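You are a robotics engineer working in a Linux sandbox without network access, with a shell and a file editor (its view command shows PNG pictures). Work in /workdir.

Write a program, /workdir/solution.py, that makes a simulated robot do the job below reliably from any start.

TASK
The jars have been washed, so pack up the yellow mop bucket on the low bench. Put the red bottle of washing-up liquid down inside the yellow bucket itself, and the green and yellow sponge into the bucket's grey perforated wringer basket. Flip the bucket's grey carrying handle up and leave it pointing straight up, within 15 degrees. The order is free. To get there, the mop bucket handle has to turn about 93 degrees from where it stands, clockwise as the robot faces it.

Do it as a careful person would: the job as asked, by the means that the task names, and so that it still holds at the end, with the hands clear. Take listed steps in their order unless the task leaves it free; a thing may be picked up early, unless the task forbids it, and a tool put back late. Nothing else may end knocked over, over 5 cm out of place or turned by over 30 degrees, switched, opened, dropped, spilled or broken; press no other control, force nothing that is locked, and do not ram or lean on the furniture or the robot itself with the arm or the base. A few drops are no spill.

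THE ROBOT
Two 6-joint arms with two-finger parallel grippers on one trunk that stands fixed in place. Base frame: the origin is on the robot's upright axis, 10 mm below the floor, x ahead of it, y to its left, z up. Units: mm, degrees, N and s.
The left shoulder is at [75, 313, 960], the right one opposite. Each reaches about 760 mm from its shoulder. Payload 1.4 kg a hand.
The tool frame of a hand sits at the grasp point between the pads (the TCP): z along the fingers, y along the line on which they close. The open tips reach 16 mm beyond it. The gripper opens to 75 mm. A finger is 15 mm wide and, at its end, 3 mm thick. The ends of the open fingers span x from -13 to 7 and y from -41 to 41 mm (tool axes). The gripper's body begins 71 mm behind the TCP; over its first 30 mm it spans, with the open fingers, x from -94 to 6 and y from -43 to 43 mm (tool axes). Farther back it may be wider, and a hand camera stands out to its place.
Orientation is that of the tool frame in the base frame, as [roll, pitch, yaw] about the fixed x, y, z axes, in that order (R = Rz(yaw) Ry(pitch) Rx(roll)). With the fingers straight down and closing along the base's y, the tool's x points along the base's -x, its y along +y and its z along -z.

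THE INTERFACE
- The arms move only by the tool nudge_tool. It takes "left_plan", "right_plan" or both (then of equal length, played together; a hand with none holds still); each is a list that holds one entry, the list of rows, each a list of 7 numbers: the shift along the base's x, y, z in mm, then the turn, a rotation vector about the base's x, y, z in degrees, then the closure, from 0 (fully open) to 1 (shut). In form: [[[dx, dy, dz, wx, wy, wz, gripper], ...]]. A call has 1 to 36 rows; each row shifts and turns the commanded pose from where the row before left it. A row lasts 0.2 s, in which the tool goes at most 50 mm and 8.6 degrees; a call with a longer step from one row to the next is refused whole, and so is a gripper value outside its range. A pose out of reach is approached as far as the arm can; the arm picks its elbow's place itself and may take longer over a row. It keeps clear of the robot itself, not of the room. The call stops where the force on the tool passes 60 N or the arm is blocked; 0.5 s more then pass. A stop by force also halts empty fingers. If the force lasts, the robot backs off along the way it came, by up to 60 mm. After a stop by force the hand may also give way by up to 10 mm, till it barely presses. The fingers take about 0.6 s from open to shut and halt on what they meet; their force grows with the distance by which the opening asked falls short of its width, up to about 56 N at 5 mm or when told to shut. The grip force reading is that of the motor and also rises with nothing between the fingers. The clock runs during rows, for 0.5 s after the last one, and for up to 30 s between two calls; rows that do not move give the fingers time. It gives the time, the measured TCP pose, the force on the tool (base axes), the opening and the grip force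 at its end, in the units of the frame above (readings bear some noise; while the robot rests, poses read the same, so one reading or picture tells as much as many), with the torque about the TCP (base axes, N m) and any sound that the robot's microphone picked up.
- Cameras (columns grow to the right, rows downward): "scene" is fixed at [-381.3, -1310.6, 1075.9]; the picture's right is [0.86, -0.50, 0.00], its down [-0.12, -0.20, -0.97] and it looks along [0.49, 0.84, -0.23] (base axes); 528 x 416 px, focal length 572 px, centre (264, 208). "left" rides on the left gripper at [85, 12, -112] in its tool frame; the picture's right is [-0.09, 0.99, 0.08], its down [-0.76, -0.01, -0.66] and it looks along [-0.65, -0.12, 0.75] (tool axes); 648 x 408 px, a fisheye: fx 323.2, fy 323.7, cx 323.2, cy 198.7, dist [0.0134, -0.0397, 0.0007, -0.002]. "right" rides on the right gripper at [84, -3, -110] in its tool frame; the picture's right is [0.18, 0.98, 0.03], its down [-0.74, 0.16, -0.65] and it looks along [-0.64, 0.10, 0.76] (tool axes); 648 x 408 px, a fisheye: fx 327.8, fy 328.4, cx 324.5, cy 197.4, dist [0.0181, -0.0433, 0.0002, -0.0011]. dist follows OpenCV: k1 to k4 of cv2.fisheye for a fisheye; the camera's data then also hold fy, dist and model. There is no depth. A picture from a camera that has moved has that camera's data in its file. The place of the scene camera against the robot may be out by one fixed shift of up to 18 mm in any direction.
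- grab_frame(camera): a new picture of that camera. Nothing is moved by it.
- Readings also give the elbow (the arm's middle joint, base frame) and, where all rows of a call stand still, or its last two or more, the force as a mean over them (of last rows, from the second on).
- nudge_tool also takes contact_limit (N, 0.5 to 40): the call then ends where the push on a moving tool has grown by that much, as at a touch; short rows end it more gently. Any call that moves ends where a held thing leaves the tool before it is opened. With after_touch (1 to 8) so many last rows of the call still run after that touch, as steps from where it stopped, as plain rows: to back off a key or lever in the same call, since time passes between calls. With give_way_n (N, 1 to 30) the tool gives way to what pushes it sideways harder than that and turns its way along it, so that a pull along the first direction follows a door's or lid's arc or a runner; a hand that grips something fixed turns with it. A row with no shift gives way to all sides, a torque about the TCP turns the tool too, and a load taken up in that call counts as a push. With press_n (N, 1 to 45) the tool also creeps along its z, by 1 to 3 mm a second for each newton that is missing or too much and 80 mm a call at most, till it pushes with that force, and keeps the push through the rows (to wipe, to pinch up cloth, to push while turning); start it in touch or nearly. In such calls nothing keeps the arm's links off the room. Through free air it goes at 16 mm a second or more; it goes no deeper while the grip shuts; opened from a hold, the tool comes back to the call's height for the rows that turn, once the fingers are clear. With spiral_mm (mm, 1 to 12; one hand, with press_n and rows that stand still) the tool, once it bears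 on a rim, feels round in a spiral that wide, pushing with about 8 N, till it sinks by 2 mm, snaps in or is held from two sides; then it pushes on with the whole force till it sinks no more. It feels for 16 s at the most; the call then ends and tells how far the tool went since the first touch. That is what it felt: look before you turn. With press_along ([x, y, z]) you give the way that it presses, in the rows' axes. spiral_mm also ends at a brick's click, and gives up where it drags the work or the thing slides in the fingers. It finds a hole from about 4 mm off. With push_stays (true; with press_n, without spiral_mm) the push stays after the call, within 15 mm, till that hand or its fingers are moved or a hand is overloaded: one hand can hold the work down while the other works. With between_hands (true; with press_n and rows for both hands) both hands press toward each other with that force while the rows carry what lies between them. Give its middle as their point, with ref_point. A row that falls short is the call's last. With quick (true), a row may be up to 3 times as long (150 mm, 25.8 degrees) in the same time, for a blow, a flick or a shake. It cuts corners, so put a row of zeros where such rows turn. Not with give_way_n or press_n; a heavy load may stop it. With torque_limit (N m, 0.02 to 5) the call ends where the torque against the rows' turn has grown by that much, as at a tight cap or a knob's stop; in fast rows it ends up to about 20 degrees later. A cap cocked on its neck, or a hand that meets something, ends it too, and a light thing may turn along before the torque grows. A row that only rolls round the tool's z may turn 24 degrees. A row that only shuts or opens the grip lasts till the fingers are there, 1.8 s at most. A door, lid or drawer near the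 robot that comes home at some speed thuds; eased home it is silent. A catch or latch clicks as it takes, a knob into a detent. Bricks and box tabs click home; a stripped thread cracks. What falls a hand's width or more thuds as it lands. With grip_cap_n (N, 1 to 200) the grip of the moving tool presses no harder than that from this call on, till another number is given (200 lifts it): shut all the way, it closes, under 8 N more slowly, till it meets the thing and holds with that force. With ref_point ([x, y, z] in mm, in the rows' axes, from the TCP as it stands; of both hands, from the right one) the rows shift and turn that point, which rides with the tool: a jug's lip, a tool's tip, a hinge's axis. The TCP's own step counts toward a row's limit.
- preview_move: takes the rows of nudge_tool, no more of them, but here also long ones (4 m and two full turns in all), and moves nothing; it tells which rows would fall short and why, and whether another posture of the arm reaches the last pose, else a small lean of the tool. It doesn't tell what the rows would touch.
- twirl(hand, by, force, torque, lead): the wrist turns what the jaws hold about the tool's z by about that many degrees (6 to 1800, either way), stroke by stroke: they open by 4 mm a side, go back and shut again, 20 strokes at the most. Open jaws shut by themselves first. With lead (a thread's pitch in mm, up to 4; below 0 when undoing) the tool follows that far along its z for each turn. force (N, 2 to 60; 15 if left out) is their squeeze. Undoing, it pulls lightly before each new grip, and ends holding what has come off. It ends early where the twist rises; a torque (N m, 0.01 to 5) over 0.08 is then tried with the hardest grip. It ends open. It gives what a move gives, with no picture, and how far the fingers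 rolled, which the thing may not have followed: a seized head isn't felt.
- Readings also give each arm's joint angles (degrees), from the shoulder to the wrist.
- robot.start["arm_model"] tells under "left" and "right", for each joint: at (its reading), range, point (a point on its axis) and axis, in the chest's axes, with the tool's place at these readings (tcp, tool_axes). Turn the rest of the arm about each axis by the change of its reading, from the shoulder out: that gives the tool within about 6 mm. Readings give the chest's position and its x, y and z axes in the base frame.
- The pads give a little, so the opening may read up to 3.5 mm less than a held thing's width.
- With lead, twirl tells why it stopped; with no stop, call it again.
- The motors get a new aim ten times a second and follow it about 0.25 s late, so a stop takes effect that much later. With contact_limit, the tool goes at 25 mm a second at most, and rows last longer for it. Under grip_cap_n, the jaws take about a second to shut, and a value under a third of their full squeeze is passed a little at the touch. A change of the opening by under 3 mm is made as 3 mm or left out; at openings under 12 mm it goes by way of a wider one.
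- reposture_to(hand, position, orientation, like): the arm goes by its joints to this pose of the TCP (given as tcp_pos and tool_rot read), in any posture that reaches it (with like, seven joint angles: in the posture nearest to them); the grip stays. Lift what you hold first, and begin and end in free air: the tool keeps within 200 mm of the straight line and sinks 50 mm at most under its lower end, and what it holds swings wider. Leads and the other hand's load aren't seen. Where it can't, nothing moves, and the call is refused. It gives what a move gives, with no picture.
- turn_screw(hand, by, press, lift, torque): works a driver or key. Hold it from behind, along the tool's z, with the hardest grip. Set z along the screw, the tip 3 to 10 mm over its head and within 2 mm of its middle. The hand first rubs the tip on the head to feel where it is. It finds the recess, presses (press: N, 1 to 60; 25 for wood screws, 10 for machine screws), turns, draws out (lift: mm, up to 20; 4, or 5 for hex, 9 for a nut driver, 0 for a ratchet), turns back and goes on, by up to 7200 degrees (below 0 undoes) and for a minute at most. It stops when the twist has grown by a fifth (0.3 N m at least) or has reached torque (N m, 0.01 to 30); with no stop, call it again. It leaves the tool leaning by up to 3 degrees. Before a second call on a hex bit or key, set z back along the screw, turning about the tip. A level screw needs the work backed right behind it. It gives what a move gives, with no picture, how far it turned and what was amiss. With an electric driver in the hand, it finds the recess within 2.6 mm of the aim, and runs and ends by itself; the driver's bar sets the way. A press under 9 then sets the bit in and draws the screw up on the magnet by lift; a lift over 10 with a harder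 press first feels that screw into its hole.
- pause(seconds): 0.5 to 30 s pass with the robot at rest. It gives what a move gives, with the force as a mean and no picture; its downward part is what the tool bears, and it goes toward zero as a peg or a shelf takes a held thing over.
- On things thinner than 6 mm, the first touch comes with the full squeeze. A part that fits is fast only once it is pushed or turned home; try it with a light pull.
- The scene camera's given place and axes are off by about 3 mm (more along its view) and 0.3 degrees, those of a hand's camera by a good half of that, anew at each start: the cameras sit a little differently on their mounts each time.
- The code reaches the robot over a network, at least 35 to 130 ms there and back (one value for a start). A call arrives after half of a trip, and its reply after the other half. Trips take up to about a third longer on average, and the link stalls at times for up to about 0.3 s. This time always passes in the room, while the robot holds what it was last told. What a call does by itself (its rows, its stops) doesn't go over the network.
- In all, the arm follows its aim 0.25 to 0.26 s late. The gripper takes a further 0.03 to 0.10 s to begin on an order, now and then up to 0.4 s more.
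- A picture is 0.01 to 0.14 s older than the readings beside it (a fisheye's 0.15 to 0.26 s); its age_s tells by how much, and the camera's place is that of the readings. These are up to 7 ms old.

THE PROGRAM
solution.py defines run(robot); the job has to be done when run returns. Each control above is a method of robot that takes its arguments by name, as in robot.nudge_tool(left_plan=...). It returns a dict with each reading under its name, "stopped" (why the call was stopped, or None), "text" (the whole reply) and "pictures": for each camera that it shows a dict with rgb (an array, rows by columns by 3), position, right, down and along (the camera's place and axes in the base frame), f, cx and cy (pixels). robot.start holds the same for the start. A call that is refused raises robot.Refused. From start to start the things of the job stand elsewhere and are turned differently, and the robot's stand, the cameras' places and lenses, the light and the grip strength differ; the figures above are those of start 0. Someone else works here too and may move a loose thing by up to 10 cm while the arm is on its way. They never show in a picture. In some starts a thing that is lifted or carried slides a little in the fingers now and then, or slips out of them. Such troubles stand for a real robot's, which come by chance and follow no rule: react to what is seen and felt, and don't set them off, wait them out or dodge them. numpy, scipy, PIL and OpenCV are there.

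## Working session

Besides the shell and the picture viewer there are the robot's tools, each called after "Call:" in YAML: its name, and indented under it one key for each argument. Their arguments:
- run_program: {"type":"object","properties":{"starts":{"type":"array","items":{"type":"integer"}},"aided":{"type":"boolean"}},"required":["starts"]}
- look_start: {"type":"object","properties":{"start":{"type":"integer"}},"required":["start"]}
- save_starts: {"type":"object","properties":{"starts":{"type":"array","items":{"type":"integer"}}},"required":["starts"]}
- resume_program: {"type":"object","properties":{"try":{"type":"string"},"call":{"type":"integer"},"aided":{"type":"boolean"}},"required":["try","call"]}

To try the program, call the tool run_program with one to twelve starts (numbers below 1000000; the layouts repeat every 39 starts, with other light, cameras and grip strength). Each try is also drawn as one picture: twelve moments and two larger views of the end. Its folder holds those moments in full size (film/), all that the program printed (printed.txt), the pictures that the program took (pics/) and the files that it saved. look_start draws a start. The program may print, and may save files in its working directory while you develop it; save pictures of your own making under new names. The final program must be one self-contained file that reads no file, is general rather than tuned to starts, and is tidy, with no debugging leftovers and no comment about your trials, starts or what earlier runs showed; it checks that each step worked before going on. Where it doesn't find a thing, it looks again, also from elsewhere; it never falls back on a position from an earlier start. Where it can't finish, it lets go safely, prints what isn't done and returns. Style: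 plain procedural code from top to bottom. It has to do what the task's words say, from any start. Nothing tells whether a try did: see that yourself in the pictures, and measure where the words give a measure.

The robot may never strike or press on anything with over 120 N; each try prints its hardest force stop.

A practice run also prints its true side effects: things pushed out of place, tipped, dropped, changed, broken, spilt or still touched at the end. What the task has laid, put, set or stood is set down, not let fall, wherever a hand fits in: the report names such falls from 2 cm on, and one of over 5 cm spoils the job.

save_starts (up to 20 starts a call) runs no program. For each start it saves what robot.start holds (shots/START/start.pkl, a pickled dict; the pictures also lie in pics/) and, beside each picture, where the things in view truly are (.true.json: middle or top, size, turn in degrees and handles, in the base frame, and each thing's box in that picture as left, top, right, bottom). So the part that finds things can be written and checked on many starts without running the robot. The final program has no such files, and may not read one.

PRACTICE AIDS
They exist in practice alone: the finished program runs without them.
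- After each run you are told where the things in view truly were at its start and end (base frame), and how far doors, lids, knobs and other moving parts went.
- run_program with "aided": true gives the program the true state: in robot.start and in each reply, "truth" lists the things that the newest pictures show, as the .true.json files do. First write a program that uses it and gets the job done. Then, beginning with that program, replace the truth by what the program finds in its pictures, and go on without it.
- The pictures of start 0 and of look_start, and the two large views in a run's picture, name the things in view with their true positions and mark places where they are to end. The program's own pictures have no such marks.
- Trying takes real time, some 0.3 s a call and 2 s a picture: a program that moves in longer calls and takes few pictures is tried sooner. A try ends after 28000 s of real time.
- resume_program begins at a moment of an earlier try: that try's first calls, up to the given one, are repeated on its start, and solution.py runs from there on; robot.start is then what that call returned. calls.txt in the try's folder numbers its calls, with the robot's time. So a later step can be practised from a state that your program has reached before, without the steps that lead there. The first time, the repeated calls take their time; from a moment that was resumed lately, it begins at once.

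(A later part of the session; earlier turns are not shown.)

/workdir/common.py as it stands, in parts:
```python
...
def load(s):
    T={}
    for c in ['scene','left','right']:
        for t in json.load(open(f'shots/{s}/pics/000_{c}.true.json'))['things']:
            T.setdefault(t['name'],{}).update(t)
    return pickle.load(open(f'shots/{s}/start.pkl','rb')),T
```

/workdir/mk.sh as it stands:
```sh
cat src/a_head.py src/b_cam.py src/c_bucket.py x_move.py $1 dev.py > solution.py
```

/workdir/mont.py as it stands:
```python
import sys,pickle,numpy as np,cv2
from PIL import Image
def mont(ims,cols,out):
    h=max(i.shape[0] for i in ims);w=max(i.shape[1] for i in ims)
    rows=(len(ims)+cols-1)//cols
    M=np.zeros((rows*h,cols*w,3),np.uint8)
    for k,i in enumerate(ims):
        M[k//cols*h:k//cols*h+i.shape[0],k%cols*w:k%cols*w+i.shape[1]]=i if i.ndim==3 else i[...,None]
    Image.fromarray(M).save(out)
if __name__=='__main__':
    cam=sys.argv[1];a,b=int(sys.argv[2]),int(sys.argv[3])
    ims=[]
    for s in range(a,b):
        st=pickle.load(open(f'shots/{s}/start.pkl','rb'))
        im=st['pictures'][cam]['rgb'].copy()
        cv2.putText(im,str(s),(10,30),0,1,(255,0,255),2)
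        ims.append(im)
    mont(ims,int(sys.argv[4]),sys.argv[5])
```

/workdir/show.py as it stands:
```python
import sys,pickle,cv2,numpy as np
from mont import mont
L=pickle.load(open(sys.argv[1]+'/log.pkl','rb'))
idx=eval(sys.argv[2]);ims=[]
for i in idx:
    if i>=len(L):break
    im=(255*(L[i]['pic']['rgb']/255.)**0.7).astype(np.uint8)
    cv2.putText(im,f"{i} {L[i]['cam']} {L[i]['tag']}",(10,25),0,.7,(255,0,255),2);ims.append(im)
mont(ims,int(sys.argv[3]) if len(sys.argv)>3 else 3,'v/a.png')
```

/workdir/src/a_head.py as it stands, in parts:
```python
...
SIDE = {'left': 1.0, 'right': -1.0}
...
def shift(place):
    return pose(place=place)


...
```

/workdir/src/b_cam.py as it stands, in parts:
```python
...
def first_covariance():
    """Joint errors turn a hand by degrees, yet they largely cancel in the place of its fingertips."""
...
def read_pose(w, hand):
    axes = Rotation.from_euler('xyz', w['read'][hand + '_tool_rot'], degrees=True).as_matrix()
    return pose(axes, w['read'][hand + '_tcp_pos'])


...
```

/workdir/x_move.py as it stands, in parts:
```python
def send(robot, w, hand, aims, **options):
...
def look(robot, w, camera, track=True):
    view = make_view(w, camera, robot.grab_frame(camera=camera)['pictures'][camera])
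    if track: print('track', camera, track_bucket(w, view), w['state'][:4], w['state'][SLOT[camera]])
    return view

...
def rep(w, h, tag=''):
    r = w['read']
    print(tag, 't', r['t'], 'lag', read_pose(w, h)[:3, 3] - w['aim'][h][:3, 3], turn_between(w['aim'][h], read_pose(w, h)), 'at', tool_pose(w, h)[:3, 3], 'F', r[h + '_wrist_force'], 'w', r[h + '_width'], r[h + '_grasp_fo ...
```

```bash
cd /workdir && for s in 18 4 24; do echo == $s; grep -v "^left_\|^right_\|^chest\|^t:\|joints allow" runs/006_start$s/printed.txt | cut -c1-230 | sed -n 1,52p; done
```

```text
== 18
True [476.2  76.2 386.6 272.8]
{'washing-up liquid': {'name': 'washing-up liquid', 'centre': [450.0, 424.0, 503.0], 'size': [78.0, 50.0, 225.0], 'yaw': 2.0, 'tilt': 0, 'foot_top_z': [391.0, 616.0]}, 'sponge': {'name': 'sponge', 'centre': [421.0, -188.0, 407.0],
track left True [475.9  77.4 387.3 272.9] [ 0.6 -0.2  0.3 -2.   1.7 -0.1  0.1  0.   1.5]
 t 8.7 lag [2.3 0.1 6.5] [ 0.2 -0.4 -0.3] at [454.4 422.9 724.4] F [-3.2, -1.1, 3.4] w 75.0 0.1
track left True [476.   77.6 387.2 272.9] [ 0.5 -0.1  0.3 -1.9  1.6  0.   0.1 -0.2  1.5]
 t 10.7 lag [-0.6 -0.5  3.1] [-0.1  0.1 -0.1] at [448.9 423.2 643.7] F [-3.3, -1.6, 2.8] w 75.0 0.0
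track left True [476.4  77.7 387.5 272.8] [ 0.5  0.1 -0.  -1.9  1.6 -0.1 -0.1 -0.3  1.1]
 t 12.8 lag [-0.7 -0.5  3.4] [ 0.   0.2 -0.1] at [450.2 423.2 593.2] F [-3.0, 0.3, 3.3] w 75.0 0.0
shut t 14.7 lag [ 2.1 -0.3  4. ] [ 0.  -0.2 -0. ] at [453.  423.5 593.9] F [-0.3, -0.5, 1.4] w 30.1 57.4
track left True [476.4  77.6 387.5 272.7] [ 0.5  0.1 -0.1 -1.9  1.7 -0.2 -0.1 -0.3  0.9]
lift t 16.2 lag [-22.6  -7.9 -19.8] [-1.2  3.6  0.2] at [427.5 415.9 600.7] F [4.0, 0.3, -12.9] w 30.1 57.7
track left True [476.6  77.6 387.6 272.7] [ 0.5  0.2 -0.  -1.8  1.7 -0.1 -0.2 -0.3  0.4]
{'name': 'washing-up liquid', 'centre': [417.0, 414.0, 509.0], 'size': [78.0, 50.0, 225.0], 'yaw': 2.0, 'tilt': 4, 'foot_top_z': [394.0, 625.0]}
lift t 20.8 lag [-12.1  -4.8 -24.4] [-1.4  4.1  0.2] at [437.9 419.  876.1] F [0.3, 0.4, -9.4] w 30.1 58.2
track left True [476.8  77.5 387.6 272.7] [ 0.5  0.2 -0.2 -1.7  1.8 -0.1 -0.3 -0.2  0.5]
track scene True [476.7  77.8 387.6 272.8] [-0.3  0.  -0.  -0.5  6.6 -9.8]
{'name': 'washing-up liquid', 'centre': [428.0, 418.0, 785.0], 'size': [78.0, 50.0, 225.0], 'yaw': 2.0, 'tilt': 4, 'foot_top_z': [670.0, 901.0]}
STOP stopped in row 11 (left hand): the held thing left the tool; the commanded pose is now the measured one
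over t 24.3 lag [0. 0. 0.] [0. 0. 0.] at [461.8 277.2 894.4] F [0.5, -0.5, -0.3] w 0.0 43.5
track left True [475.9  77.8 387.4 272.6] [ 0.9  0.2 -0.  -1.8  1.3  0.1  0.2 -0.1  0.6]
track scene True [476.8  74.5 387.4 272.7] [ -0.3   0.1  -0.1  -0.8   8.  -10.3]
{'name': 'washing-up liquid', 'centre': [28.0, 458.0, 33.0], 'size': [78.0, 50.0, 225.0], 'yaw': -69.0, 'tilt': 90, 'foot_top_z': [5.0, 61.0]}
in t 27.4 lag [-2.8  1.   3.6] [0.2 0.3 0.3] at [468.9 183.3 771. ] F [-6.5, 3.3, 2.4] w 0.0 43.4
track left True [477.2  73.6 387.6 272.7] [ 0.8  0.1  0.1 -1.7  1.3 -0.1 -0.4  0.3  0.9]
in t 30.3 lag [1.3 0.5 5.1] [0.2 0.1 0.3] at [473.4 174.9 622.5] F [-4.6, 0.9, 3.6] w 0.0 43.9
track left None [477.2  73.6 387.6 272.7] [ 0.8  0.1  0.1 -1.7  1.3 -0.1 -0.4  0.3  0.9]
{'name': 'washing-up liquid', 'centre': [27.0, 461.0, 33.0], 'size': [78.0, 50.0, 225.0], 'yaw': -69.0, 'tilt': 90, 'foot_top_z': [6.0, 59.0]}
touch t 35.3 lag [0.7 0.3 3.9] [0.2 0.1 0.3] at [472.8 174.7 561.3] F [-5.0, 2.2, 4.1] w 0.0 44.1
still t 36.5 lag [0.8 0.2 4.1] [0.2 0.1 0.3] at [472.9 174.6 561.5] F [-2.8, 0.6, 3.0] w 0.0 43.9
track left None [477.2  73.6 387.6 272.7] [ 0.8  0.1  0.1 -1.7  1.3 -0.1 -0.4  0.3  0.9]
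{'name': 'washing-up liquid', 'centre': [27.0, 461.0, 33.0], 'size': [78.0, 50.0, 225.0], 'yaw': -69.0, 'tilt': 90, 'foot_top_z': [6.0, 59.0]}
open t 38.3 lag [0.9 0.3 4.3] [ 0.1 -0.   0.3] at [473.  174.7 561.7] F [0.5, -0.5, -0.3] w 49.6 0.0
track left None [477.2  73.6 387.6 272.7] [ 0.8  0.1  0.1 -1.7  1.3 -0.1 -0.4  0.3  0.9]
{'name': 'washing-up liquid', 'centre': [27.0, 461.0, 33.0], 'size': [78.0, 50.0, 225.0], 'yaw': -69.0, 'tilt': 90, 'foot_top_z': [6.0, 59.0]}
out t 42.2 lag [-2.6  3.4 -7.2] [ 0.7  0.8 -0.1] at [469.2 182.7 780.1] F [2.3, -0.4, -3.9] w 49.6 0.1
track left False [477.2  73.6 387.6 272.7] [ 0.8  0.1  0.1 -1.7  1.3 -0.1 -0.4  0.3  0.9]
{'name': 'washing-up liquid', 'centre': [27.0, 461.0, 33.0], 'size': [78.0, 50.0, 225.0], 'yaw': -69.0, 'tilt': 90, 'foot_top_z': [6.0, 59.0]}
track right True [528.3 121.3 387.5 269. ] [ 0.5 -0.1  0.2 -0.2  1.1 -3.   0.2 -0.8  0.1]
 t 50.8 lag [ 3.1 -2.2  3.5] [-0.3 -1.  -0.6] at [ 424.5 -190.6  820.4] F [-3.0, -0.8, 1.8] w 75.0 0.0
track right True [528.3 121.9 386.2 269. ] [ 0.4  0.2  0.4 -0.6  1.4 -3.  -0.  -1.2  1.2]
 t 53.5 lag [ 1.4 -1.5  3.5] [-0.3 -0.6 -0.3] at [ 420.9 -191.4  569.9] F [-4.9, -1.1, 4.9] w 75.0 0.1
track right True [527.7 121.8 386.5 269. ] [ 0.3 -0.   0.6 -0.6  1.5 -2.8  0.3 -1.2  0.8]
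 t 55.6 lag [ 1.9 -1.6  4.7] [-0.2 -0.5 -0.2] at [ 423.4 -190.2  472.2] F [-3.3, -1.6, 3.9] w 75.0 0.1
track right None [527.7 121.8 386.5 269. ] [ 0.3 -0.   0.6 -0.6  1.5 -2.8  0.3 -1.2  0.8]
 t 57.8 lag [ 1.  -2.   7.2] [-0.7  0.5 -0.3] at [ 422.  -190.   424.2] F [-3.7, -1.6, 7.4] w 75.0 0.0
shut t 62.7 lag [0.2 0.1 6.5] [-0.2  0.7 -0.6] at [ 421.2 -188.   423.5] F [-0.9, -0.1, 6.3] w 25.0 8.0
track right None [527.7 121.8 386.5 269. ] [ 0.3 -0.   0.6 -0.6  1.5 -2.8  0.3 -1.2  0.8]
track right True [527.6 122.  386.5 269. ] [ 0.3  0.   0.6 -0.5  1.5 -2.6  0.4 -1.3  0.6]
 t 64.1 lag [-7.7 -3.  -4.8] [-0.4  0.7 -0.1] at [ 412.4 -191.7  451.8] F [1.5, 0.2, -4.5] w 16.8 8.3
{'name': 'sponge', 'centre': [410.0, -192.0, 426.0], 'corners': [[451.0, -227.0, 431.0], [436.0, -145.0, 430.0], [371.0, -155.0, 422.0], [387.0, -241.0, 425.0]], 'top_z': 456.0}
track right True [528.5 121.9 386.9 269.1] [ 0.4  0.   0.3 -0.5  1.  -2.9  0.1 -1.  -0.1]
 t 67.0 lag [-3.3 -4.1 -5.3] [-0.4  0.6  0. ] at [ 418.7 -189.   771.9] F [0.3, -0.5, -3.1] w 14.6 10.3
== 4
True [532.1  47.  375.7 170.7]
{'washing-up liquid': {'name': 'washing-up liquid', 'centre': [400.0, 406.0, 492.0], 'size': [78.0, 50.0, 225.0], 'yaw': 160.0, 'tilt': 0, 'foot_top_z': [379.0, 604.0]}, 'sponge': {'name': 'sponge', 'centre': [395.0, -232.0, 396.0
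track left True [534.6  45.4 375.3 170.3] [ 0.5  0.1  0.3 -1.1  0.1 -0.6 -0.3  1.1  0.9]
 t 8.3 lag [2.5 0.7 5. ] [ 0.3 -0.5  0.2] at [401.5 405.1 711.5] F [-1.2, -1.8, 2.9] w 74.9 0.0
track left True [535.8  44.8 375.9 170.2] [ 0.4  0.4 -0.2 -0.8  0.2 -0.8 -0.7  1.1  0.2]
 t 10.2 lag [-0.7 -1.5  3.3] [-0.1 -0.  -0.1] at [400.6 403.8 630.7] F [-3.2, -0.2, 5.0] w 74.9 0.0
track left True [536.3  44.7 376.  170.1] [ 0.3  0.5 -0.4 -0.8  0.2 -1.  -0.9  0.9 -0.4]
 t 12.2 lag [-0.  -0.8  3.2] [-0.3 -0.   0.1] at [400.8 404.5 581. ] F [-1.1, -1.5, 3.2] w 74.9 0.0
shut t 13.4 lag [1.3 0.6 2.3] [ 0.1 -0.3  0.1] at [402.1 405.9 580.1] F [-1.3, 0.3, 0.5] w 30.0 53.9
track left True [536.5  44.7 376.  170. ] [ 0.3  0.6 -0.5 -0.9  0.2 -1.1 -0.9  0.8 -0.6]
lift t 14.9 lag [-30.8  -9.5 -21.4] [-1.5  4.6  0.4] at [369.1 396.3 587.3] F [1.3, 0.1, -15.0] w 30.0 54.0
track left True [536.6  44.9 376.1 170. ] [ 0.3  0.7 -0.4 -0.6  0.3 -1.  -1.   0.6 -1.2]
{'name': 'washing-up liquid', 'centre': [360.0, 392.0, 499.0], 'size': [78.0, 50.0, 225.0], 'yaw': 160.0, 'tilt': 4, 'foot_top_z': [384.0, 614.0]}
lift t 19.3 lag [-14.9  -6.3 -29.5] [-1.5  4.9  0.1] at [385.  399.5 859.2] F [-2.4, -0.7, -13.8] w 30.0 54.4
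track left True [536.7  44.6 376.6 170. ] [ 0.3  0.6 -0.7 -0.7  0.3 -0.6 -1.2  0.9 -1.5]
track scene True [536.5  44.9 376.8 170. ] [ -0.    0.2  -0.3  -2.6 -12.8 -12. ]
{'name': 'washing-up liquid', 'centre': [375.0, 397.0, 770.0], 'size': [78.0, 50.0, 225.0], 'yaw': 160.0, 'tilt': 3, 'foot_top_z': [655.0, 885.0]}
REACH [-25.4  73.5 -80.8  76.   89.7   0.5] -101.47849712886303
over t 27.1 lag [  12.7   -5.1 -138.4] [10.4 23.1  0.2] at [ 457.8  115.1 1180.6] F [-2.5, 1.9, -10.7] w 30.0 54.0
track left None [536.5  44.9 376.8 170. ] [ 0.3  0.6 -0.7 -0.7  0.3 -0.6 -1.2  1.  -1.3]
track scene True [536.4  45.  376.9 170. ] [  0.1   0.2  -0.3  -2.8 -13.2 -13. ]
{'name': 'washing-up liquid', 'centre': [473.0, 103.0, 1088.0], 'size': [78.0, 50.0, 225.0], 'yaw': 108.0, 'tilt': 13, 'foot_top_z': [968.0, 1208.0]}
REACH [-25.5  85.5 -55.6  64.1  89.7   0.5] -76.32298715842876
in t 31.2 lag [ -18.9    8.6 -116.2] [ 8.3 17.6 -0.1] at [ 577.6   56.4 1047.3] F [-0.6, -0.4, -10.9] w 30.0 54.1
track left None [536.4  45.  376.9 170. ] [ 0.3  0.6 -0.7 -0.7  0.3 -0.6 -1.2  1.  -1.2]
REACH [-25.7  99.8 -56.4  49.8  89.7   0.5] -77.06452208039428
in t 33.2 lag [ -27.9   13.9 -123.3] [ 9.  18.8  0.1] at [615.3  37.3 953.4] F [-5.7, 2.3, -10.3] w 30.0 53.4
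track left None [536.4  45.  376.9 170. ] [ 0.3  0.6 -0.7 -0.7  0.3 -0.6 -1.2  1.  -1.2]
{'name': 'washing-up liquid', 'centre': [600.0, 39.0, 859.0], 'size': [78.0, 50.0, 225.0], 'yaw': 108.0, 'tilt': 7, 'foot_top_z': [742.0, 977.0]}
REACH [-25.7 105.3 -68.9  44.2  89.7   0.5] -89.58004876129208
STOP stopped in row 2 (left hand): the force on the tool changed by as much as was asked; the commanded pose now lies on the row's line, as far along as the tool got
touch t 34.4 lag [0. 0. 0.] [0. 0. 0.] at [580.3  52.  873.6] F [1.3, -0.8, -7.3] w 29.6 53.8
stopped in row 2 (left hand): the force on the tool changed by as much as was asked; the commanded pose now lies on the row's line, as far along as the tool got
still t 35.5 lag [0.1 0.6 0.2] [ 0.  -0.   0.1] at [580.4  52.6 873.9] F [3.3, -1.7, -7.6] w 30.0 53.9
track left None [536.4  45.  376.9 170. ] [ 0.3  0.6 -0.7 -0.7  0.3 -0.6 -1.2  1.  -1.2]
{'name': 'washing-up liquid', 'centre': [560.0, 59.0, 782.0], 'size': [78.0, 50.0, 225.0], 'yaw': 109.0, 'tilt': 11, 'foot_top_z': [663.0, 902.0]}
open t 36.6 lag [ 34.1 -15.9  63.7] [ -5.8 -12.1   0.1] at [614.   36.5 937.9] F [4.6, -2.5, -1.2] w 49.8 0.2
track left None [536.4  45.  376.9 170. ] [ 0.3  0.6 -0.7 -0.7  0.3 -0.6 -1.2  1.  -1.2]
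{'name': 'washing-up liquid', 'centre': [394.0, 78.0, 638.0], 'size': [78.0, 50.0, 225.0], 'yaw': 63.0, 'tilt': 46, 'foot_top_z': [539.0, 736.0]}
REACH [-25.6  83.5 -54.6  66.1  89.7   0.5] -75.26285848318898
out t 41.2 lag [ 35.1 -15.5  82. ] [ -6.9 -13.7   0.2] at [ 624.5   35.2 1251.4] F [-5.7, 2.9, -3.4] w 49.8 0.0
track left None [536.4  45.  376.9 170. ] [ 0.3  0.6 -0.7 -0.7  0.3 -0.6 -1.2  1.  -1.2]
{'name': 'washing-up liquid', 'centre': [458.0, 82.0, 627.0], 'size': [78.0, 50.0, 225.0], 'yaw': 58.0, 'tilt': 48, 'foot_top_z': [533.0, 721.0]}
track right True [541.5  48.1 374.5 170.8] [-0.8 -0.9  2.2 -3.2  1.  -2.1 -0.3  0.9  3.4]
 t 50.2 lag [ 2.7 -1.7  2.6] [-0.7 -0.7 -0.7] at [ 396.1 -241.9  807.4] F [0.1, -0.9, 2.5] w 74.9 0.1
track right None [541.5  48.1 374.5 170.8] [-0.8 -0.9  2.2 -3.2  1.  -2.1 -0.3  0.9  3.4]
 t 52.7 lag [ 1.1 -2.1  1.7] [-1.  -0.2 -0. ] at [ 396.1 -234.1  557.7] F [-2.3, -1.5, 5.3] w 74.9 0.0
track right None [541.5  48.1 374.5 170.8] [-0.8 -0.9  2.2 -3.2  1.  -2.1 -0.3  0.9  3.4]
 t 54.7 lag [ 1.2 -2.1  2. ] [-1.  -0.2 -0.1] at [ 396.1 -234.1  458.1] F [-1.9, -0.9, 4.9] w 74.9 0.1
track right None [541.5  48.1 374.5 170.8] [-0.8 -0.9  2.2 -3.2  1.  -2.1 -0.3  0.9  3.4]
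 t 56.8 lag [4.1 0.  2.6] [-0.9 -0.7 -0. ] at [ 399.1 -232.   408.7] F [-3.5, -1.8, 6.1] w 74.9 0.0
shut t 61.2 lag [4.5 0.2 2.3] [-0.7 -0.8 -0.3] at [ 399.5 -231.8  408.4] F [1.8, -0.3, 1.4] w 35.7 9.3
== 24
True [500.7 -90.1 373.6 355.9]
{'washing-up liquid': {'name': 'washing-up liquid', 'centre': [442.0, 182.0, 487.0], 'size': [78.0, 50.0, 225.0], 'yaw': 29.0, 'tilt': 0, 'foot_top_z': [374.0, 599.0]}, 'mop bucket': {'name': 'mop bucket', 'top': [564.0, -94.0, 53
track left True [500.7 -90.3 371.8 355.9] [ 0.4  0.9 -1.   2.2  0.9  2.3  1.   0.8  0.6]
 t 7.3 lag [ 2.2 -1.4  5.7] [-0.1 -0.5  0.2] at [441.2 181.2 710.6] F [-0.3, -0.9, 2.4] w 75.0 0.0
track left True [500.5 -90.4 371.9 355.9] [ 0.5  0.9 -1.   2.2  0.8  2.3  1.1  0.9  0.5]
 t 9.2 lag [-1.3 -0.8  3.3] [-0.2 -0.  -0. ] at [441.3 181.7 627.5] F [-3.9, 1.4, 2.5] w 75.0 0.1
track left True [500.1 -90.4 372.  356. ] [ 0.5  0.8 -0.9  2.2  0.8  2.4  1.3  0.9  0.6]
 t 11.3 lag [-1.1 -0.1  4. ] [-0.1 -0.1  0.1] at [441.3 181.8 578.6] F [-2.9, 1.4, 2.9] w 75.0 0.1
shut t 12.6 lag [-0.6 -0.   3.5] [ 0.  -0.1  0. ] at [441.8 181.9 578.1] F [-2.9, 0.1, 3.5] w 29.9 50.2
track left True [500.1 -90.5 371.9 356. ] [ 0.5  0.8 -0.9  2.2  0.8  2.4  1.3  1.   0.6]
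lift t 14.1 lag [-19.5   7.2 -23.8] [ 0.9  2.3 -0. ] at [422.3 189.1 580.5] F [3.9, -0.9, -17.8] w 29.9 49.8
track left True [499.8 -90.5 372.1 356. ] [ 0.5  0.8 -1.   2.2  0.8  2.5  1.5  1.   0.5]
{'name': 'washing-up liquid', 'centre': [420.0, 189.0, 487.0], 'size': [78.0, 50.0, 225.0], 'yaw': 29.0, 'tilt': 0, 'foot_top_z': [374.0, 600.0]}
lift t 18.6 lag [-17.8   6.7 -38.8] [ 1.9  5.4 -0.3] at [424.1 188.5 845.8] F [2.2, -1.2, -14.8] w 29.9 50.1
track left True [499.5 -89.7 372.8 356. ] [ 0.4  0.5 -0.6  2.5  0.8  2.7  1.4  0.6 -0.3]
track scene True [499.6 -89.9 372.8 356. ] [-0.2 -0.  -0.1 -2.2  1.1 -9.1]
{'name': 'washing-up liquid', 'centre': [418.0, 189.0, 745.0], 'size': [78.0, 50.0, 225.0], 'yaw': 27.0, 'tilt': 2, 'foot_top_z': [631.0, 859.0]}
over t 23.2 lag [-14.6  36.8 -37.9] [9.3 4.4 1.3] at [371.9 -45.4 846.6] F [-7.9, 11.4, -10.6] w 29.9 49.5
track left False [499.6 -89.9 372.8 356. ] [ 0.4  0.5 -0.6  2.5  0.8  2.7  1.5  0.5 -0.3]
track scene True [498.1 -96.2 372.9 359.1] [-0.2  0.  -0.1 -2.8  0.7 -9.2]
{'name': 'washing-up liquid', 'centre': [358.0, -13.0, 751.0], 'size': [78.0, 50.0, 225.0], 'yaw': -2.0, 'tilt': 20, 'foot_top_z': [631.0, 871.0]}
in t 26.0 lag [-32.2  45.8 -33.2] [9.8 7.  1.2] at [357.5 -48.9 721.8] F [-1.9, 3.1, -8.5] w 30.1 49.7
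track left False [498.1 -96.2 372.9 359.1] [ 0.5  0.5 -0.6  2.5  0.8  2.7  1.6  0.6 -0.3]
in t 28.8 lag [-22.8  19.6   3. ] [5.2 4.1 0.1] at [375.2 -75.1 607.1] F [-5.1, 4.2, 3.1] w 29.9 49.2
track left False [498.1 -96.2 372.9 359.1] [ 0.5  0.5 -0.6  2.5  0.8  2.7  1.6  0.6 -0.3]
{'name': 'washing-up liquid', 'centre': [377.0, -73.0, 507.0], 'size': [78.0, 50.0, 225.0], 'yaw': -3.0, 'tilt': 1, 'foot_top_z': [393.0, 620.0]}
STOP stopped in row 2 (left hand): the force on the tool changed by as much as was asked; the commanded pose now lies on the row's line, as far along as the tool got
touch t 29.9 lag [0. 0. 0.] [0. 0. 0.] at [368.8 -67.8 594.5] F [-5.1, 4.6, -0.8] w 29.9 49.5
stopped in row 2 (left hand): the force on the tool changed by as much as was asked; the commanded pose now lies on the row's line, as far along as the tool got
still t 31.1 lag [0. 0. 0.] [0. 0. 0.] at [368.8 -67.8 594.5] F [-3.9, 3.7, -1.2] w 29.9 50.4
track left False [498.1 -96.2 372.9 359.1] [ 0.5  0.5 -0.6  2.5  0.8  2.7  1.6  0.6 -0.3]
{'name': 'washing-up liquid', 'centre': [369.0, -62.0, 494.0], 'size': [78.0, 50.0, 225.0], 'yaw': -3.0, 'tilt': 0, 'foot_top_z': [381.0, 606.0]}
open t 32.2 lag [ 3.1 -4.1  2.7] [-0.5 -0.3  0.1] at [371.9 -71.9 597.1] F [-1.7, 1.5, -0.1] w 49.9 0.2
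track left False [498.1 -96.2 372.9 359.1] [ 0.5  0.5 -0.6  2.5  0.8  2.7  1.6  0.6 -0.3]
{'name': 'washing-up liquid', 'centre': [367.0, -62.0, 487.0], 'size': [78.0, 50.0, 225.0], 'yaw': -3.0, 'tilt': 1, 'foot_top_z': [374.0, 600.0]}
out t 35.6 lag [ 6.  -7.  -0.4] [-0.8 -0.5  0.2] at [ 399.1 -101.5  772.3] F [-4.4, 5.8, -1.4] w 49.9 0.2
track left False [498.1 -96.2 372.9 359.1] [ 0.5  0.5 -0.6  2.5  0.8  2.7  1.6  0.6 -0.3]
{'name': 'washing-up liquid', 'centre': [368.0, -62.0, 487.0], 'size': [78.0, 50.0, 225.0], 'yaw': -3.0, 'tilt': 0, 'foot_top_z': [374.0, 600.0]}
track right False [498.1 -96.2 372.9 359.1] [-1.  -0.7  0.4 -0.2 -1.8  0.9 -1.2 -0.7  1.5]
 t 45.4 lag [ 3.  -1.  -0.7] [-0.7  0.4 -0.8] at [ 358.  -307.1  800.3] F [2.4, 0.0, 0.7] w 75.0 0.0
STOP stopped in row 9 (right hand): the force on the tool passed its limit at 60 N (the readings are from after the stop); the commanded pose is now the measured one
track right False [498.1 -96.2 372.9 359.1] [-1.  -0.7  0.4 -0.2 -1.8  0.9 -1.2 -0.7  1.5]
 t 47.8 lag [0. 0. 0.] [0. 0. 0.] at [ 347.4 -308.   624.2] F [1.2, 0.3, -1.0] w 75.0 0.1
STOP stopped in row 5 (right hand): the force on the tool passed its limit at 60 N (the readings are from after the stop); the commanded pose is now the measured one
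track right False [498.1 -96.2 372.9 359.1] [-1.  -0.7  0.4 -0.2 -1.8  0.9 -1.2 -0.7  1.5]
 t 49.4 lag [0. 0. 0.] [0. 0. 0.] at [ 335.8 -307.4  613. ] F [1.1, -1.7, -2.2] w 75.0 0.1
STOP stopped in row 10 (right hand): the force on the tool passed its limit at 66 N (the readings are from after the stop); the commanded pose is now the measured one
track right False [498.1 -96.2 372.9 359.1] [-1.  -0.7  0.4 -0.2 -1.8  0.9 -1.2 -0.7  1.5]
 t 52.2 lag [0. 0. 0.] [0. 0. 0.] at [ 324.6 -295.9  590.7] F [-0.2, -2.9, 2.6] w 75.0 0.1
shut t 58.3 lag [ 3.8 -8.9 -0.6] [-3.  -0.9 -1.1] at [ 328.3 -304.8  589.9] F [-2.1, -2.0, 6.2] w 0.0 16.6
track right False [498.1 -96.2 372.9 359.1] [-1.  -0.7  0.4 -0.2 -1.8  0.9 -1.2 -0.7  1.5]
STOP stopped in row 4 (right hand): the force on the tool passed its limit at 69 N (the readings are from after the stop); the commanded pose is now the measured one
```

View /workdir/runs/006_start18/film.png

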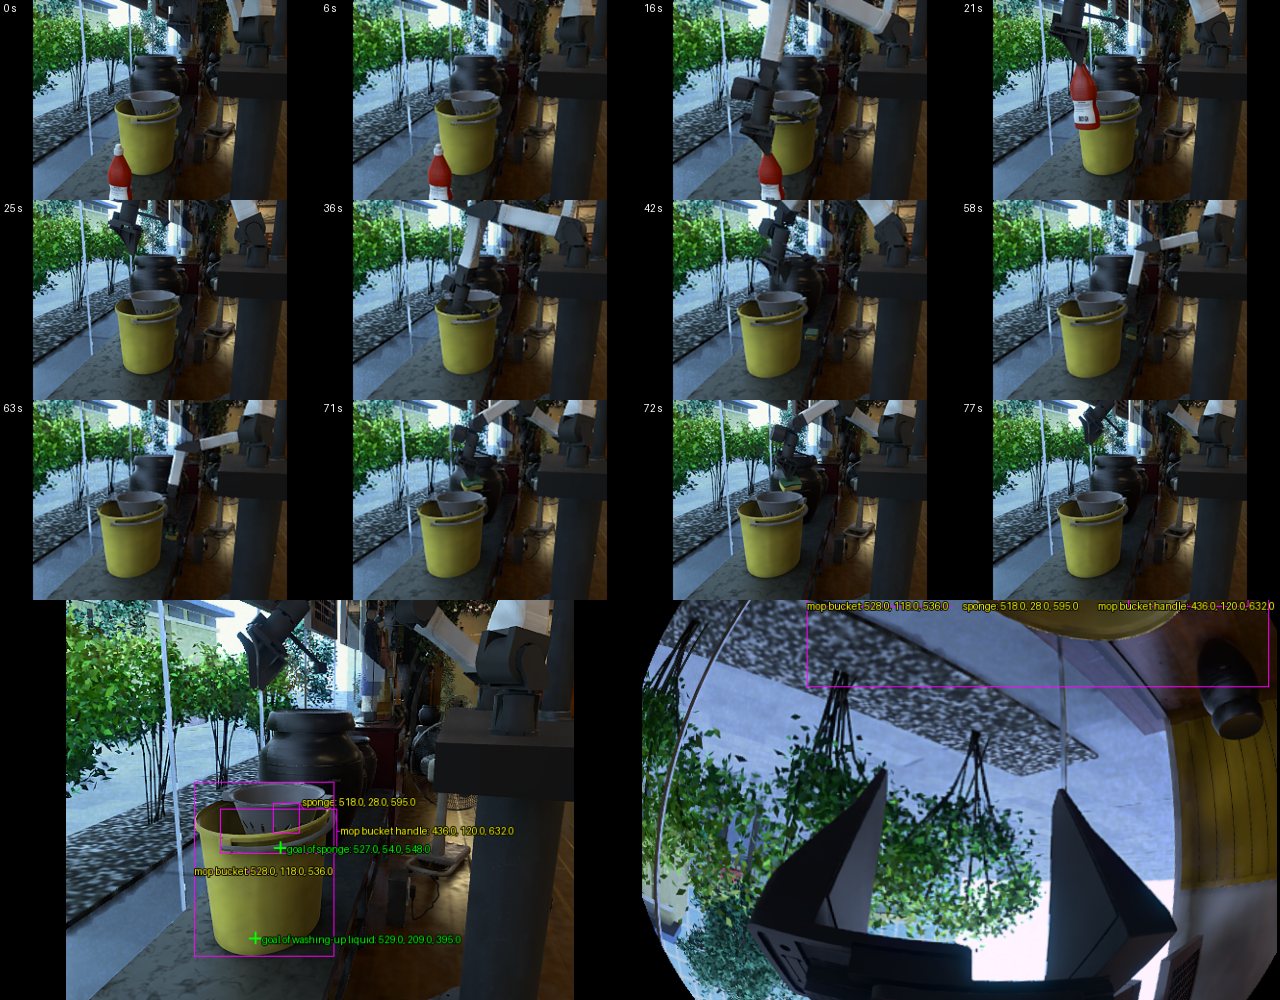

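```bash
cd /workdir && python show.py runs/006_start18 "[5,6,8,10,12,13,14,15,16]" 3; python - <<'E'
import pickle
for s in (18,4,24):
  L=pickle.load(open(f'runs/006_start{s}/log.pkl','rb'))
  for i,l in enumerate(L):
    print(s,i,l['cam'],l['read']['t'],l['truth']['mop bucket handle']['pivot'],l['truth']['mop bucket handle']['axis'],l['read']['left_tcp_pos'])
    if i>17:break
E
cat runs/006_start18/calls.txt | head -30
```

```text
18 0 scene 0.0 [471.0, 81.0, 637.0] [0.05, -1.0, 0.0] [222.6, 501.2, 996.4]
18 1 right 0.0 [471.0, 81.0, 637.0] [0.05, -1.0, 0.0] [222.6, 501.2, 996.4]
18 2 left 0.0 [471.0, 81.0, 637.0] [0.05, -1.0, 0.0] [222.6, 501.2, 996.4]
18 3 left 8.7 [471.0, 81.0, 637.0] [0.05, -1.0, 0.0] [447.1, 421.8, 721.8]
18 4 left 10.7 [471.0, 81.0, 637.0] [0.05, -1.0, 0.0] [442.0, 422.3, 641.3]
18 5 left 12.8 [471.0, 81.0, 637.0] [0.05, -1.0, 0.0] [442.4, 422.6, 591.9]
18 6 left 14.7 [471.0, 81.0, 637.0] [0.05, -1.0, 0.0] [445.2, 422.8, 592.5]
18 7 left 16.2 [471.0, 81.0, 637.0] [0.05, -1.0, 0.0] [419.5, 415.4, 600.3]
18 8 left 20.8 [471.0, 81.0, 637.0] [0.05, -1.0, 0.0] [430.6, 418.9, 876.9]
18 9 scene 20.8 [471.0, 81.0, 637.0] [0.05, -1.0, 0.0] [430.6, 418.9, 876.9]
18 10 left 24.3 [473.0, 75.0, 637.0] [0.04, -1.0, 0.0] [454.6, 279.7, 894.4]
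18 11 scene 24.3 [473.0, 75.0, 637.0] [0.04, -1.0, 0.0] [454.6, 279.7, 894.4]
18 12 left 27.4 [473.0, 75.0, 637.0] [0.04, -1.0, 0.0] [461.3, 184.2, 771.1]
18 13 left 30.3 [473.0, 75.0, 637.0] [0.04, -1.0, 0.0] [467.2, 174.4, 621.7]
18 14 left 36.5 [473.0, 75.0, 637.0] [0.04, -1.0, 0.0] [466.8, 174.1, 560.7]
18 15 left 38.3 [473.0, 75.0, 637.0] [0.04, -1.0, 0.0] [466.9, 174.2, 560.9]
18 16 left 42.2 [528.0, 118.0, 637.0] [-0.01, -1.0, 0.0] [462.8, 182.3, 779.5]
18 17 right 50.8 [528.0, 118.0, 637.0] [-0.01, -1.0, 0.0] [287.0, 457.5, 1060.3]
18 18 right 53.5 [528.0, 118.0, 637.0] [-0.01, -1.0, 0.0] [287.1, 457.4, 1060.3]
4 0 scene 0.0 [527.0, 45.0, 625.0] [-0.99, 0.17, 0.0] [369.0, 287.0, 918.3]
4 1 right 0.0 [527.0, 45.0, 625.0] [-0.99, 0.17, 0.0] [369.0, 287.0, 918.3]
4 2 left 0.0 [527.0, 45.0, 625.0] [-0.99, 0.17, 0.0] [369.0, 287.0, 918.3]
4 3 left 8.3 [527.0, 45.0, 625.0] [-0.99, 0.17, 0.0] [400.8, 401.3, 711.4]
4 4 left 10.2 [527.0, 45.0, 625.0] [-0.99, 0.17, 0.0] [398.9, 400.8, 631.9]
4 5 left 12.2 [527.0, 45.0, 625.0] [-0.99, 0.17, 0.0] [398.6, 402.3, 583.5]
4 6 left 13.4 [527.0, 45.0, 625.0] [-0.99, 0.17, 0.0] [399.9, 403.7, 582.6]
4 7 left 14.9 [527.0, 45.0, 625.0] [-0.99, 0.17, 0.0] [365.9, 394.0, 590.5]
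4 8 left 19.3 [527.0, 45.0, 625.0] [-0.99, 0.17, 0.0] [382.0, 397.7, 862.5]
4 9 scene 19.3 [527.0, 45.0, 625.0] [-0.99, 0.17, 0.0] [382.0, 397.7, 862.5]
4 10 left 27.1 [527.0, 45.0, 625.0] [-0.99, 0.17, 0.0] [455.3, 114.6, 1177.7]
4 11 scene 27.1 [527.0, 45.0, 625.0] [-0.99, 0.17, 0.0] [455.3, 114.6, 1177.7]
4 12 left 31.2 [527.0, 45.0, 625.0] [-0.99, 0.17, 0.0] [573.9, 55.5, 1046.5]
4 13 left 33.2 [527.0, 45.0, 625.0] [-0.99, 0.17, 0.0] [611.7, 36.1, 953.2]
4 14 left 35.5 [527.0, 45.0, 625.0] [-0.99, 0.17, 0.0] [576.4, 51.9, 874.4]
4 15 left 36.6 [506.0, 54.0, 638.0] [-0.98, 0.15, -0.09] [610.4, 35.4, 937.9]
4 16 left 41.2 [552.0, 54.0, 625.0] [-0.99, 0.11, 0.0] [622.5, 33.2, 1250.2]
4 17 right 50.2 [552.0, 54.0, 625.0] [-0.99, 0.11, 0.0] [323.7, 442.1, 1142.4]
4 18 right 52.7 [552.0, 54.0, 625.0] [-0.99, 0.11, 0.0] [323.7, 442.0, 1142.4]
24 0 scene 0.0 [499.0, -90.0, 620.0] [1.0, -0.06, 0.0] [272.9, 19.9, 966.9]
24 1 right 0.0 [499.0, -90.0, 620.0] [1.0, -0.06, 0.0] [272.9, 19.9, 966.9]
24 2 left 0.0 [499.0, -90.0, 620.0] [1.0, -0.06, 0.0] [272.9, 19.9, 966.9]
24 3 left 7.3 [499.0, -90.0, 620.0] [1.0, -0.06, 0.0] [445.4, 176.4, 714.4]
24 4 left 9.2 [499.0, -90.0, 620.0] [1.0, -0.06, 0.0] [445.8, 176.1, 631.7]
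24 5 left 11.3 [499.0, -90.0, 620.0] [1.0, -0.06, 0.0] [446.1, 176.1, 582.5]
24 6 left 12.6 [499.0, -90.0, 620.0] [1.0, -0.06, 0.0] [446.6, 176.2, 582.0]
24 7 left 14.1 [499.0, -90.0, 620.0] [1.0, -0.06, 0.0] [426.9, 183.3, 583.9]
24 8 left 18.6 [499.0, -90.0, 620.0] [1.0, -0.06, 0.0] [426.7, 183.3, 846.7]
24 9 scene 18.6 [499.0, -90.0, 620.0] [1.0, -0.06, 0.0] [426.7, 183.3, 846.7]
24 10 left 23.2 [498.0, -96.0, 620.0] [1.0, -0.01, 0.0] [373.6, -55.0, 848.0]
24 11 scene 23.2 [498.0, -96.0, 620.0] [1.0, -0.01, 0.0] [373.6, -55.0, 848.0]
24 12 left 26.0 [508.0, -128.0, 621.0] [0.99, 0.15, 0.0] [359.1, -58.8, 723.0]
24 13 left 28.8 [532.0, -182.0, 620.0] [0.92, 0.4, 0.0] [377.1, -85.7, 609.6]
24 14 left 31.1 [535.0, -185.0, 620.0] [0.92, 0.4, 0.0] [370.7, -78.4, 596.8]
24 15 left 32.2 [535.0, -185.0, 620.0] [0.92, 0.4, 0.0] [373.8, -82.5, 599.5]
24 16 left 35.6 [535.0, -185.0, 620.0] [0.92, 0.4, 0.0] [400.3, -111.6, 775.8]
24 17 right 45.4 [535.0, -185.0, 620.0] [0.92, 0.4, 0.0] [296.0, 447.3, 1075.5]
24 18 right 47.8 [535.0, -185.0, 620.0] [0.92, 0.4, 0.0] [296.4, 447.2, 1075.4]
1 5.5 s nudge_tool
2 8.7 s nudge_tool
3 8.8 s grab_frame
4 10.7 s nudge_tool
5 10.8 s grab_frame
6 12.8 s nudge_tool
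7 12.9 s grab_frame
8 14.7 s nudge_tool
9 14.8 s grab_frame
10 16.2 s nudge_tool
11 16.3 s grab_frame
12 20.8 s nudge_tool
13 20.9 s grab_frame
14 21.0 s grab_frame
15 24.3 s nudge_tool
16 24.4 s grab_frame
17 24.5 s grab_frame
18 27.4 s nudge_tool
19 27.5 s grab_frame
20 30.3 s nudge_tool
21 30.4 s grab_frame
22 35.3 s nudge_tool
23 36.5 s nudge_tool
24 36.6 s grab_frame
25 38.3 s nudge_tool
26 38.4 s grab_frame
27 42.2 s nudge_tool
28 42.3 s grab_frame
29 46.4 s nudge_tool
30 50.8 s nudge_tool
```

View /workdir/v/a.png

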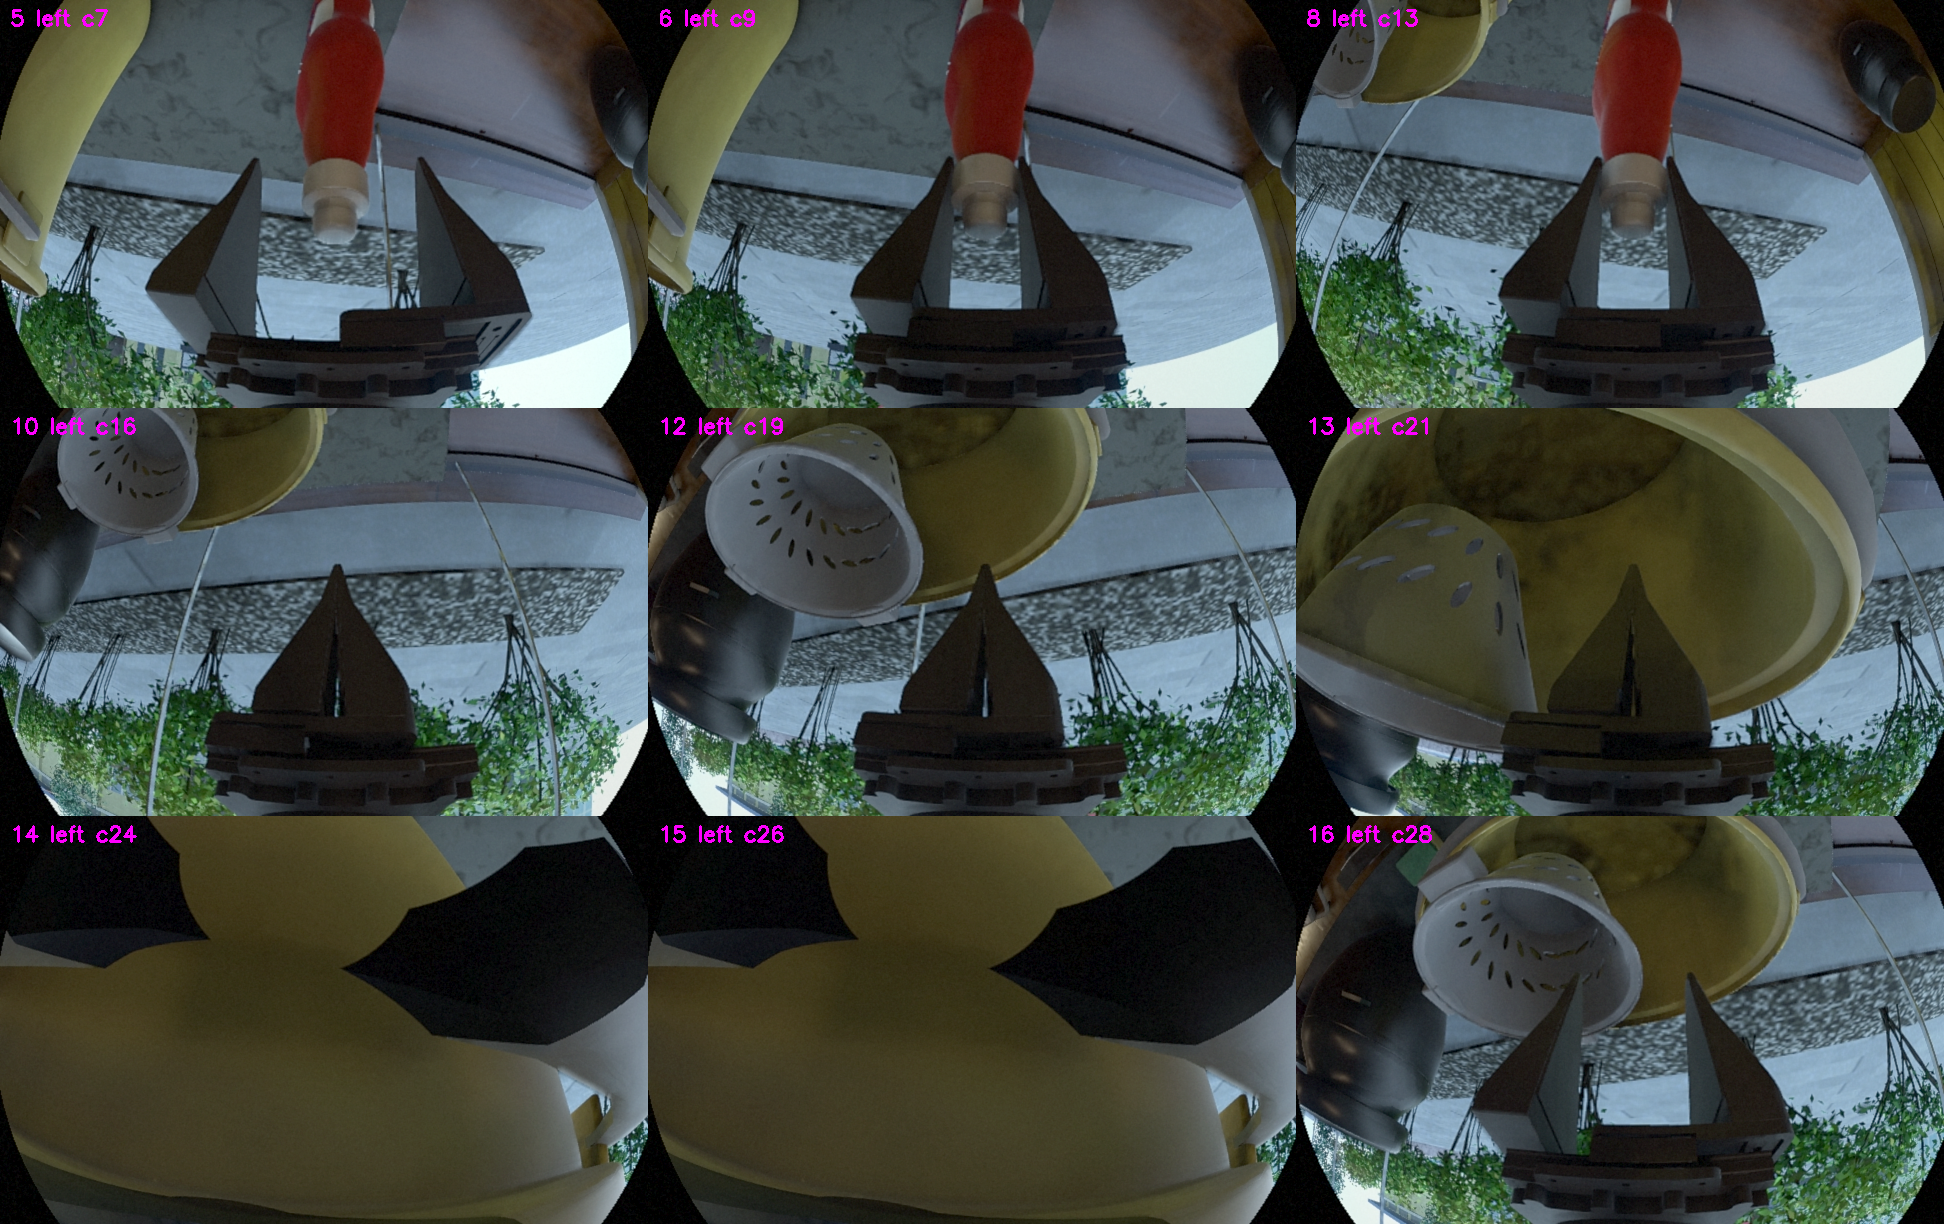

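```bash
cd /workdir && cat > e4.py <<'E'

def run(robot):
    w = dict(read=dict(robot.start), mount={}, state=np.r_[475, 75, 387, 272.7, np.zeros(24)], cov=first_covariance(), handle=93.)
    w['aim'] = {h: read_pose(w, h) for h in SIDE}; h = 'left'; T = robot.truth
    if robot.start['t'] > 30:
        w['grip'] = {h: 1 / 3}
        for i in range(16):
            send(robot, w, h, [shift([-.2, .4, 14]) @ w['aim'][h]]); rep(w, h)
            look(robot, w, 'scene', False); print(T['mop bucket handle']['pivot'], T['mop bucket handle']['axis'])
    else:
        w['grip'] = {h: 1.0}
        send(robot, w, h, [shift([0, 0, 15 * k]) @ w['aim'][h] for k in (1, 2, 3)]); rep(w, h)
        for i in range(10):
            send(robot, w, h, [shift([0, -12 * k, 0]) @ w['aim'][h] for k in (1, 2)]); rep(w, h)
            look(robot, w, 'left', False); print(T['washing-up liquid'])
E
sh mk.sh e4.py
```

```text
(no output)
```

Call:
resume_program:
  try: "runs/006_start18"
  call: 25
  aided: true

```text
start 18: the program ran to its end; ended at 53 s after 32 calls; force stops 0; side effects: washing up liquid on the floor; picture: runs/007_start18/film.png
truly, at the start (base frame, mm): washing-up liquid middle [450.0, 424.0, 503.0], turned 2.0 degrees; sponge middle [421.0, -188.0, 407.0]; mop bucket top [475.0, 16.0, 548.0], turned -87.0 degrees; mop bucket handle middle [379.0, 76.0, 632.0], turned to 93.0 degrees (shut 93.0, open -93.0)
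truly, at the end (base frame, mm): washing-up liquid middle [27.0, 461.0, 33.0], turned -69.0 degrees; sponge middle [421.0, -188.0, 407.0]; mop bucket handle middle [414.0, 83.0, 632.0], turned to 93.0 degrees (shut 93.0, open -93.0); mop bucket middle [502.0, 113.0, 536.0], turned -71.0 degrees; jar lid middle [604.0, -450.0, 808.0], turned -51.0 degrees
truly, parts that move: mop bucket handle turns from 93 (shut) to -93 (open) degrees: 93 at the start, 93 to 93 on the way, 93 at the end
 t 39.1 lag [ -5.2   1.1 -10.4] [ 0.2  0.8 -0.2] at [461.6 175.8 564.2] F [3.0, -0.8, -3.3] w 49.6 0.1
[473.0, 75.0, 637.0] [0.04, -1.0, 0.0]
 t 40.0 lag [-1.5 -0.4 -8.5] [ 0.   0.1 -0.3] at [465.1 174.7 580.1] F [3.8, -1.6, -3.6] w 49.6 0.0
[473.0, 75.0, 637.0] [0.04, -1.0, 0.0]
 t 40.9 lag [-12.2   4.3 -16.6] [ 1.2  2.  -0.2] at [454.2 179.8 586. ] F [2.9, 0.6, -6.5] w 49.6 0.0
[468.0, 77.0, 637.0] [0.08, -1.0, 0.0]
 t 41.8 lag [-25.    9.2 -24.2] [ 2.2  4.2 -0.1] at [441.2 185.1 592.4] F [0.1, 0.0, -5.6] w 49.6 0.1
[460.0, 79.0, 639.0] [0.12, -0.99, -0.01]
 t 42.7 lag [-32.6  12.8 -26.9] [ 2.7  5.9 -0.3] at [433.4 189.1 603.7] F [5.2, -1.8, -11.7] w 49.7 0.4
[455.0, 81.0, 644.0] [0.13, -0.99, -0.03]
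 t 43.6 lag [-34.   12.5 -28.3] [ 2.9  6.2 -0.4] at [431.8 189.2 616.3] F [2.7, -1.2, -11.1] w 49.7 0.7
[457.0, 84.0, 652.0] [0.12, -0.99, -0.08]
 t 44.5 lag [-34.7  13.3 -30. ] [ 3.2  6.3 -0.5] at [430.9 190.4 628.6] F [3.2, -1.2, -10.6] w 49.6 0.1
[458.0, 90.0, 659.0] [0.09, -0.99, -0.13]
 t 45.4 lag [-32.6  13.4 -29.8] [ 3.4  6.1 -0.5] at [432.8 190.9 642.8] F [4.1, -0.9, -11.7] w 49.6 0.0
[462.0, 96.0, 668.0] [0.1, -0.96, -0.25]
 t 46.3 lag [-1.6  6.1 -6.4] [1.6 0.2 0.2] at [463.6 184.  680.2] F [0.3, 1.1, -1.7] w 49.4 0.1
[488.0, 105.0, 661.0] [0.12, -0.98, -0.18]
 t 47.2 lag [-0.9  2.4 -9.9] [ 0.6  0.3 -0.3] at [464.1 180.7 690.7] F [6.4, -2.0, -5.1] w 49.6 0.1
[502.0, 113.0, 637.0] [0.33, -0.94, 0.0]
 t 48.2 lag [-0.6  0.9 -8.5] [ 0.4  0.1 -0.4] at [464.2 179.6 706.1] F [1.7, 0.5, -2.4] w 49.6 0.1
[502.0, 113.0, 637.0] [0.33, -0.94, 0.0]
 t 49.1 lag [-0.3  0.9 -8.7] [ 0.4  0.1 -0.4] at [464.3 180.  719.9] F [2.5, -1.3, -1.8] w 49.6 0.0
[502.0, 113.0, 637.0] [0.33, -0.94, 0.0]
 t 50.0 lag [-1.3  0.9 -9.6] [ 0.5  0.3 -0.4] at [463.1 180.4 733. ] F [1.7, -0.1, -1.9] w 49.6 0.0
[502.0, 113.0, 637.0] [0.33, -0.94, 0.0]
 t 50.9 lag [ -2.5   1.8 -10.7] [ 0.6  0.5 -0.3] at [461.7 181.7 745.9] F [-2.2, 0.6, -0.9] w 49.6 0.0
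[502.0, 113.0, 637.0] [0.33, -0.94, 0.0]
 t 51.8 lag [ -4.2   2.1 -11.2] [ 0.7  0.8 -0.3] at [459.8 182.4 759.4] F [4.0, -2.3, -3.9] w 49.6 0.1
[502.0, 113.0, 637.0] [0.33, -0.94, 0.0]
 t 52.7 lag [ -3.4   1.4 -11.1] [ 0.6  0.8 -0.3] at [460.4 182.1 773.5] F [0.2, 0.1, -2.0] w 49.6 0.1
[502.0, 113.0, 637.0] [0.33, -0.94, 0.0]
calls 32 t 52.7 cpu 1
```

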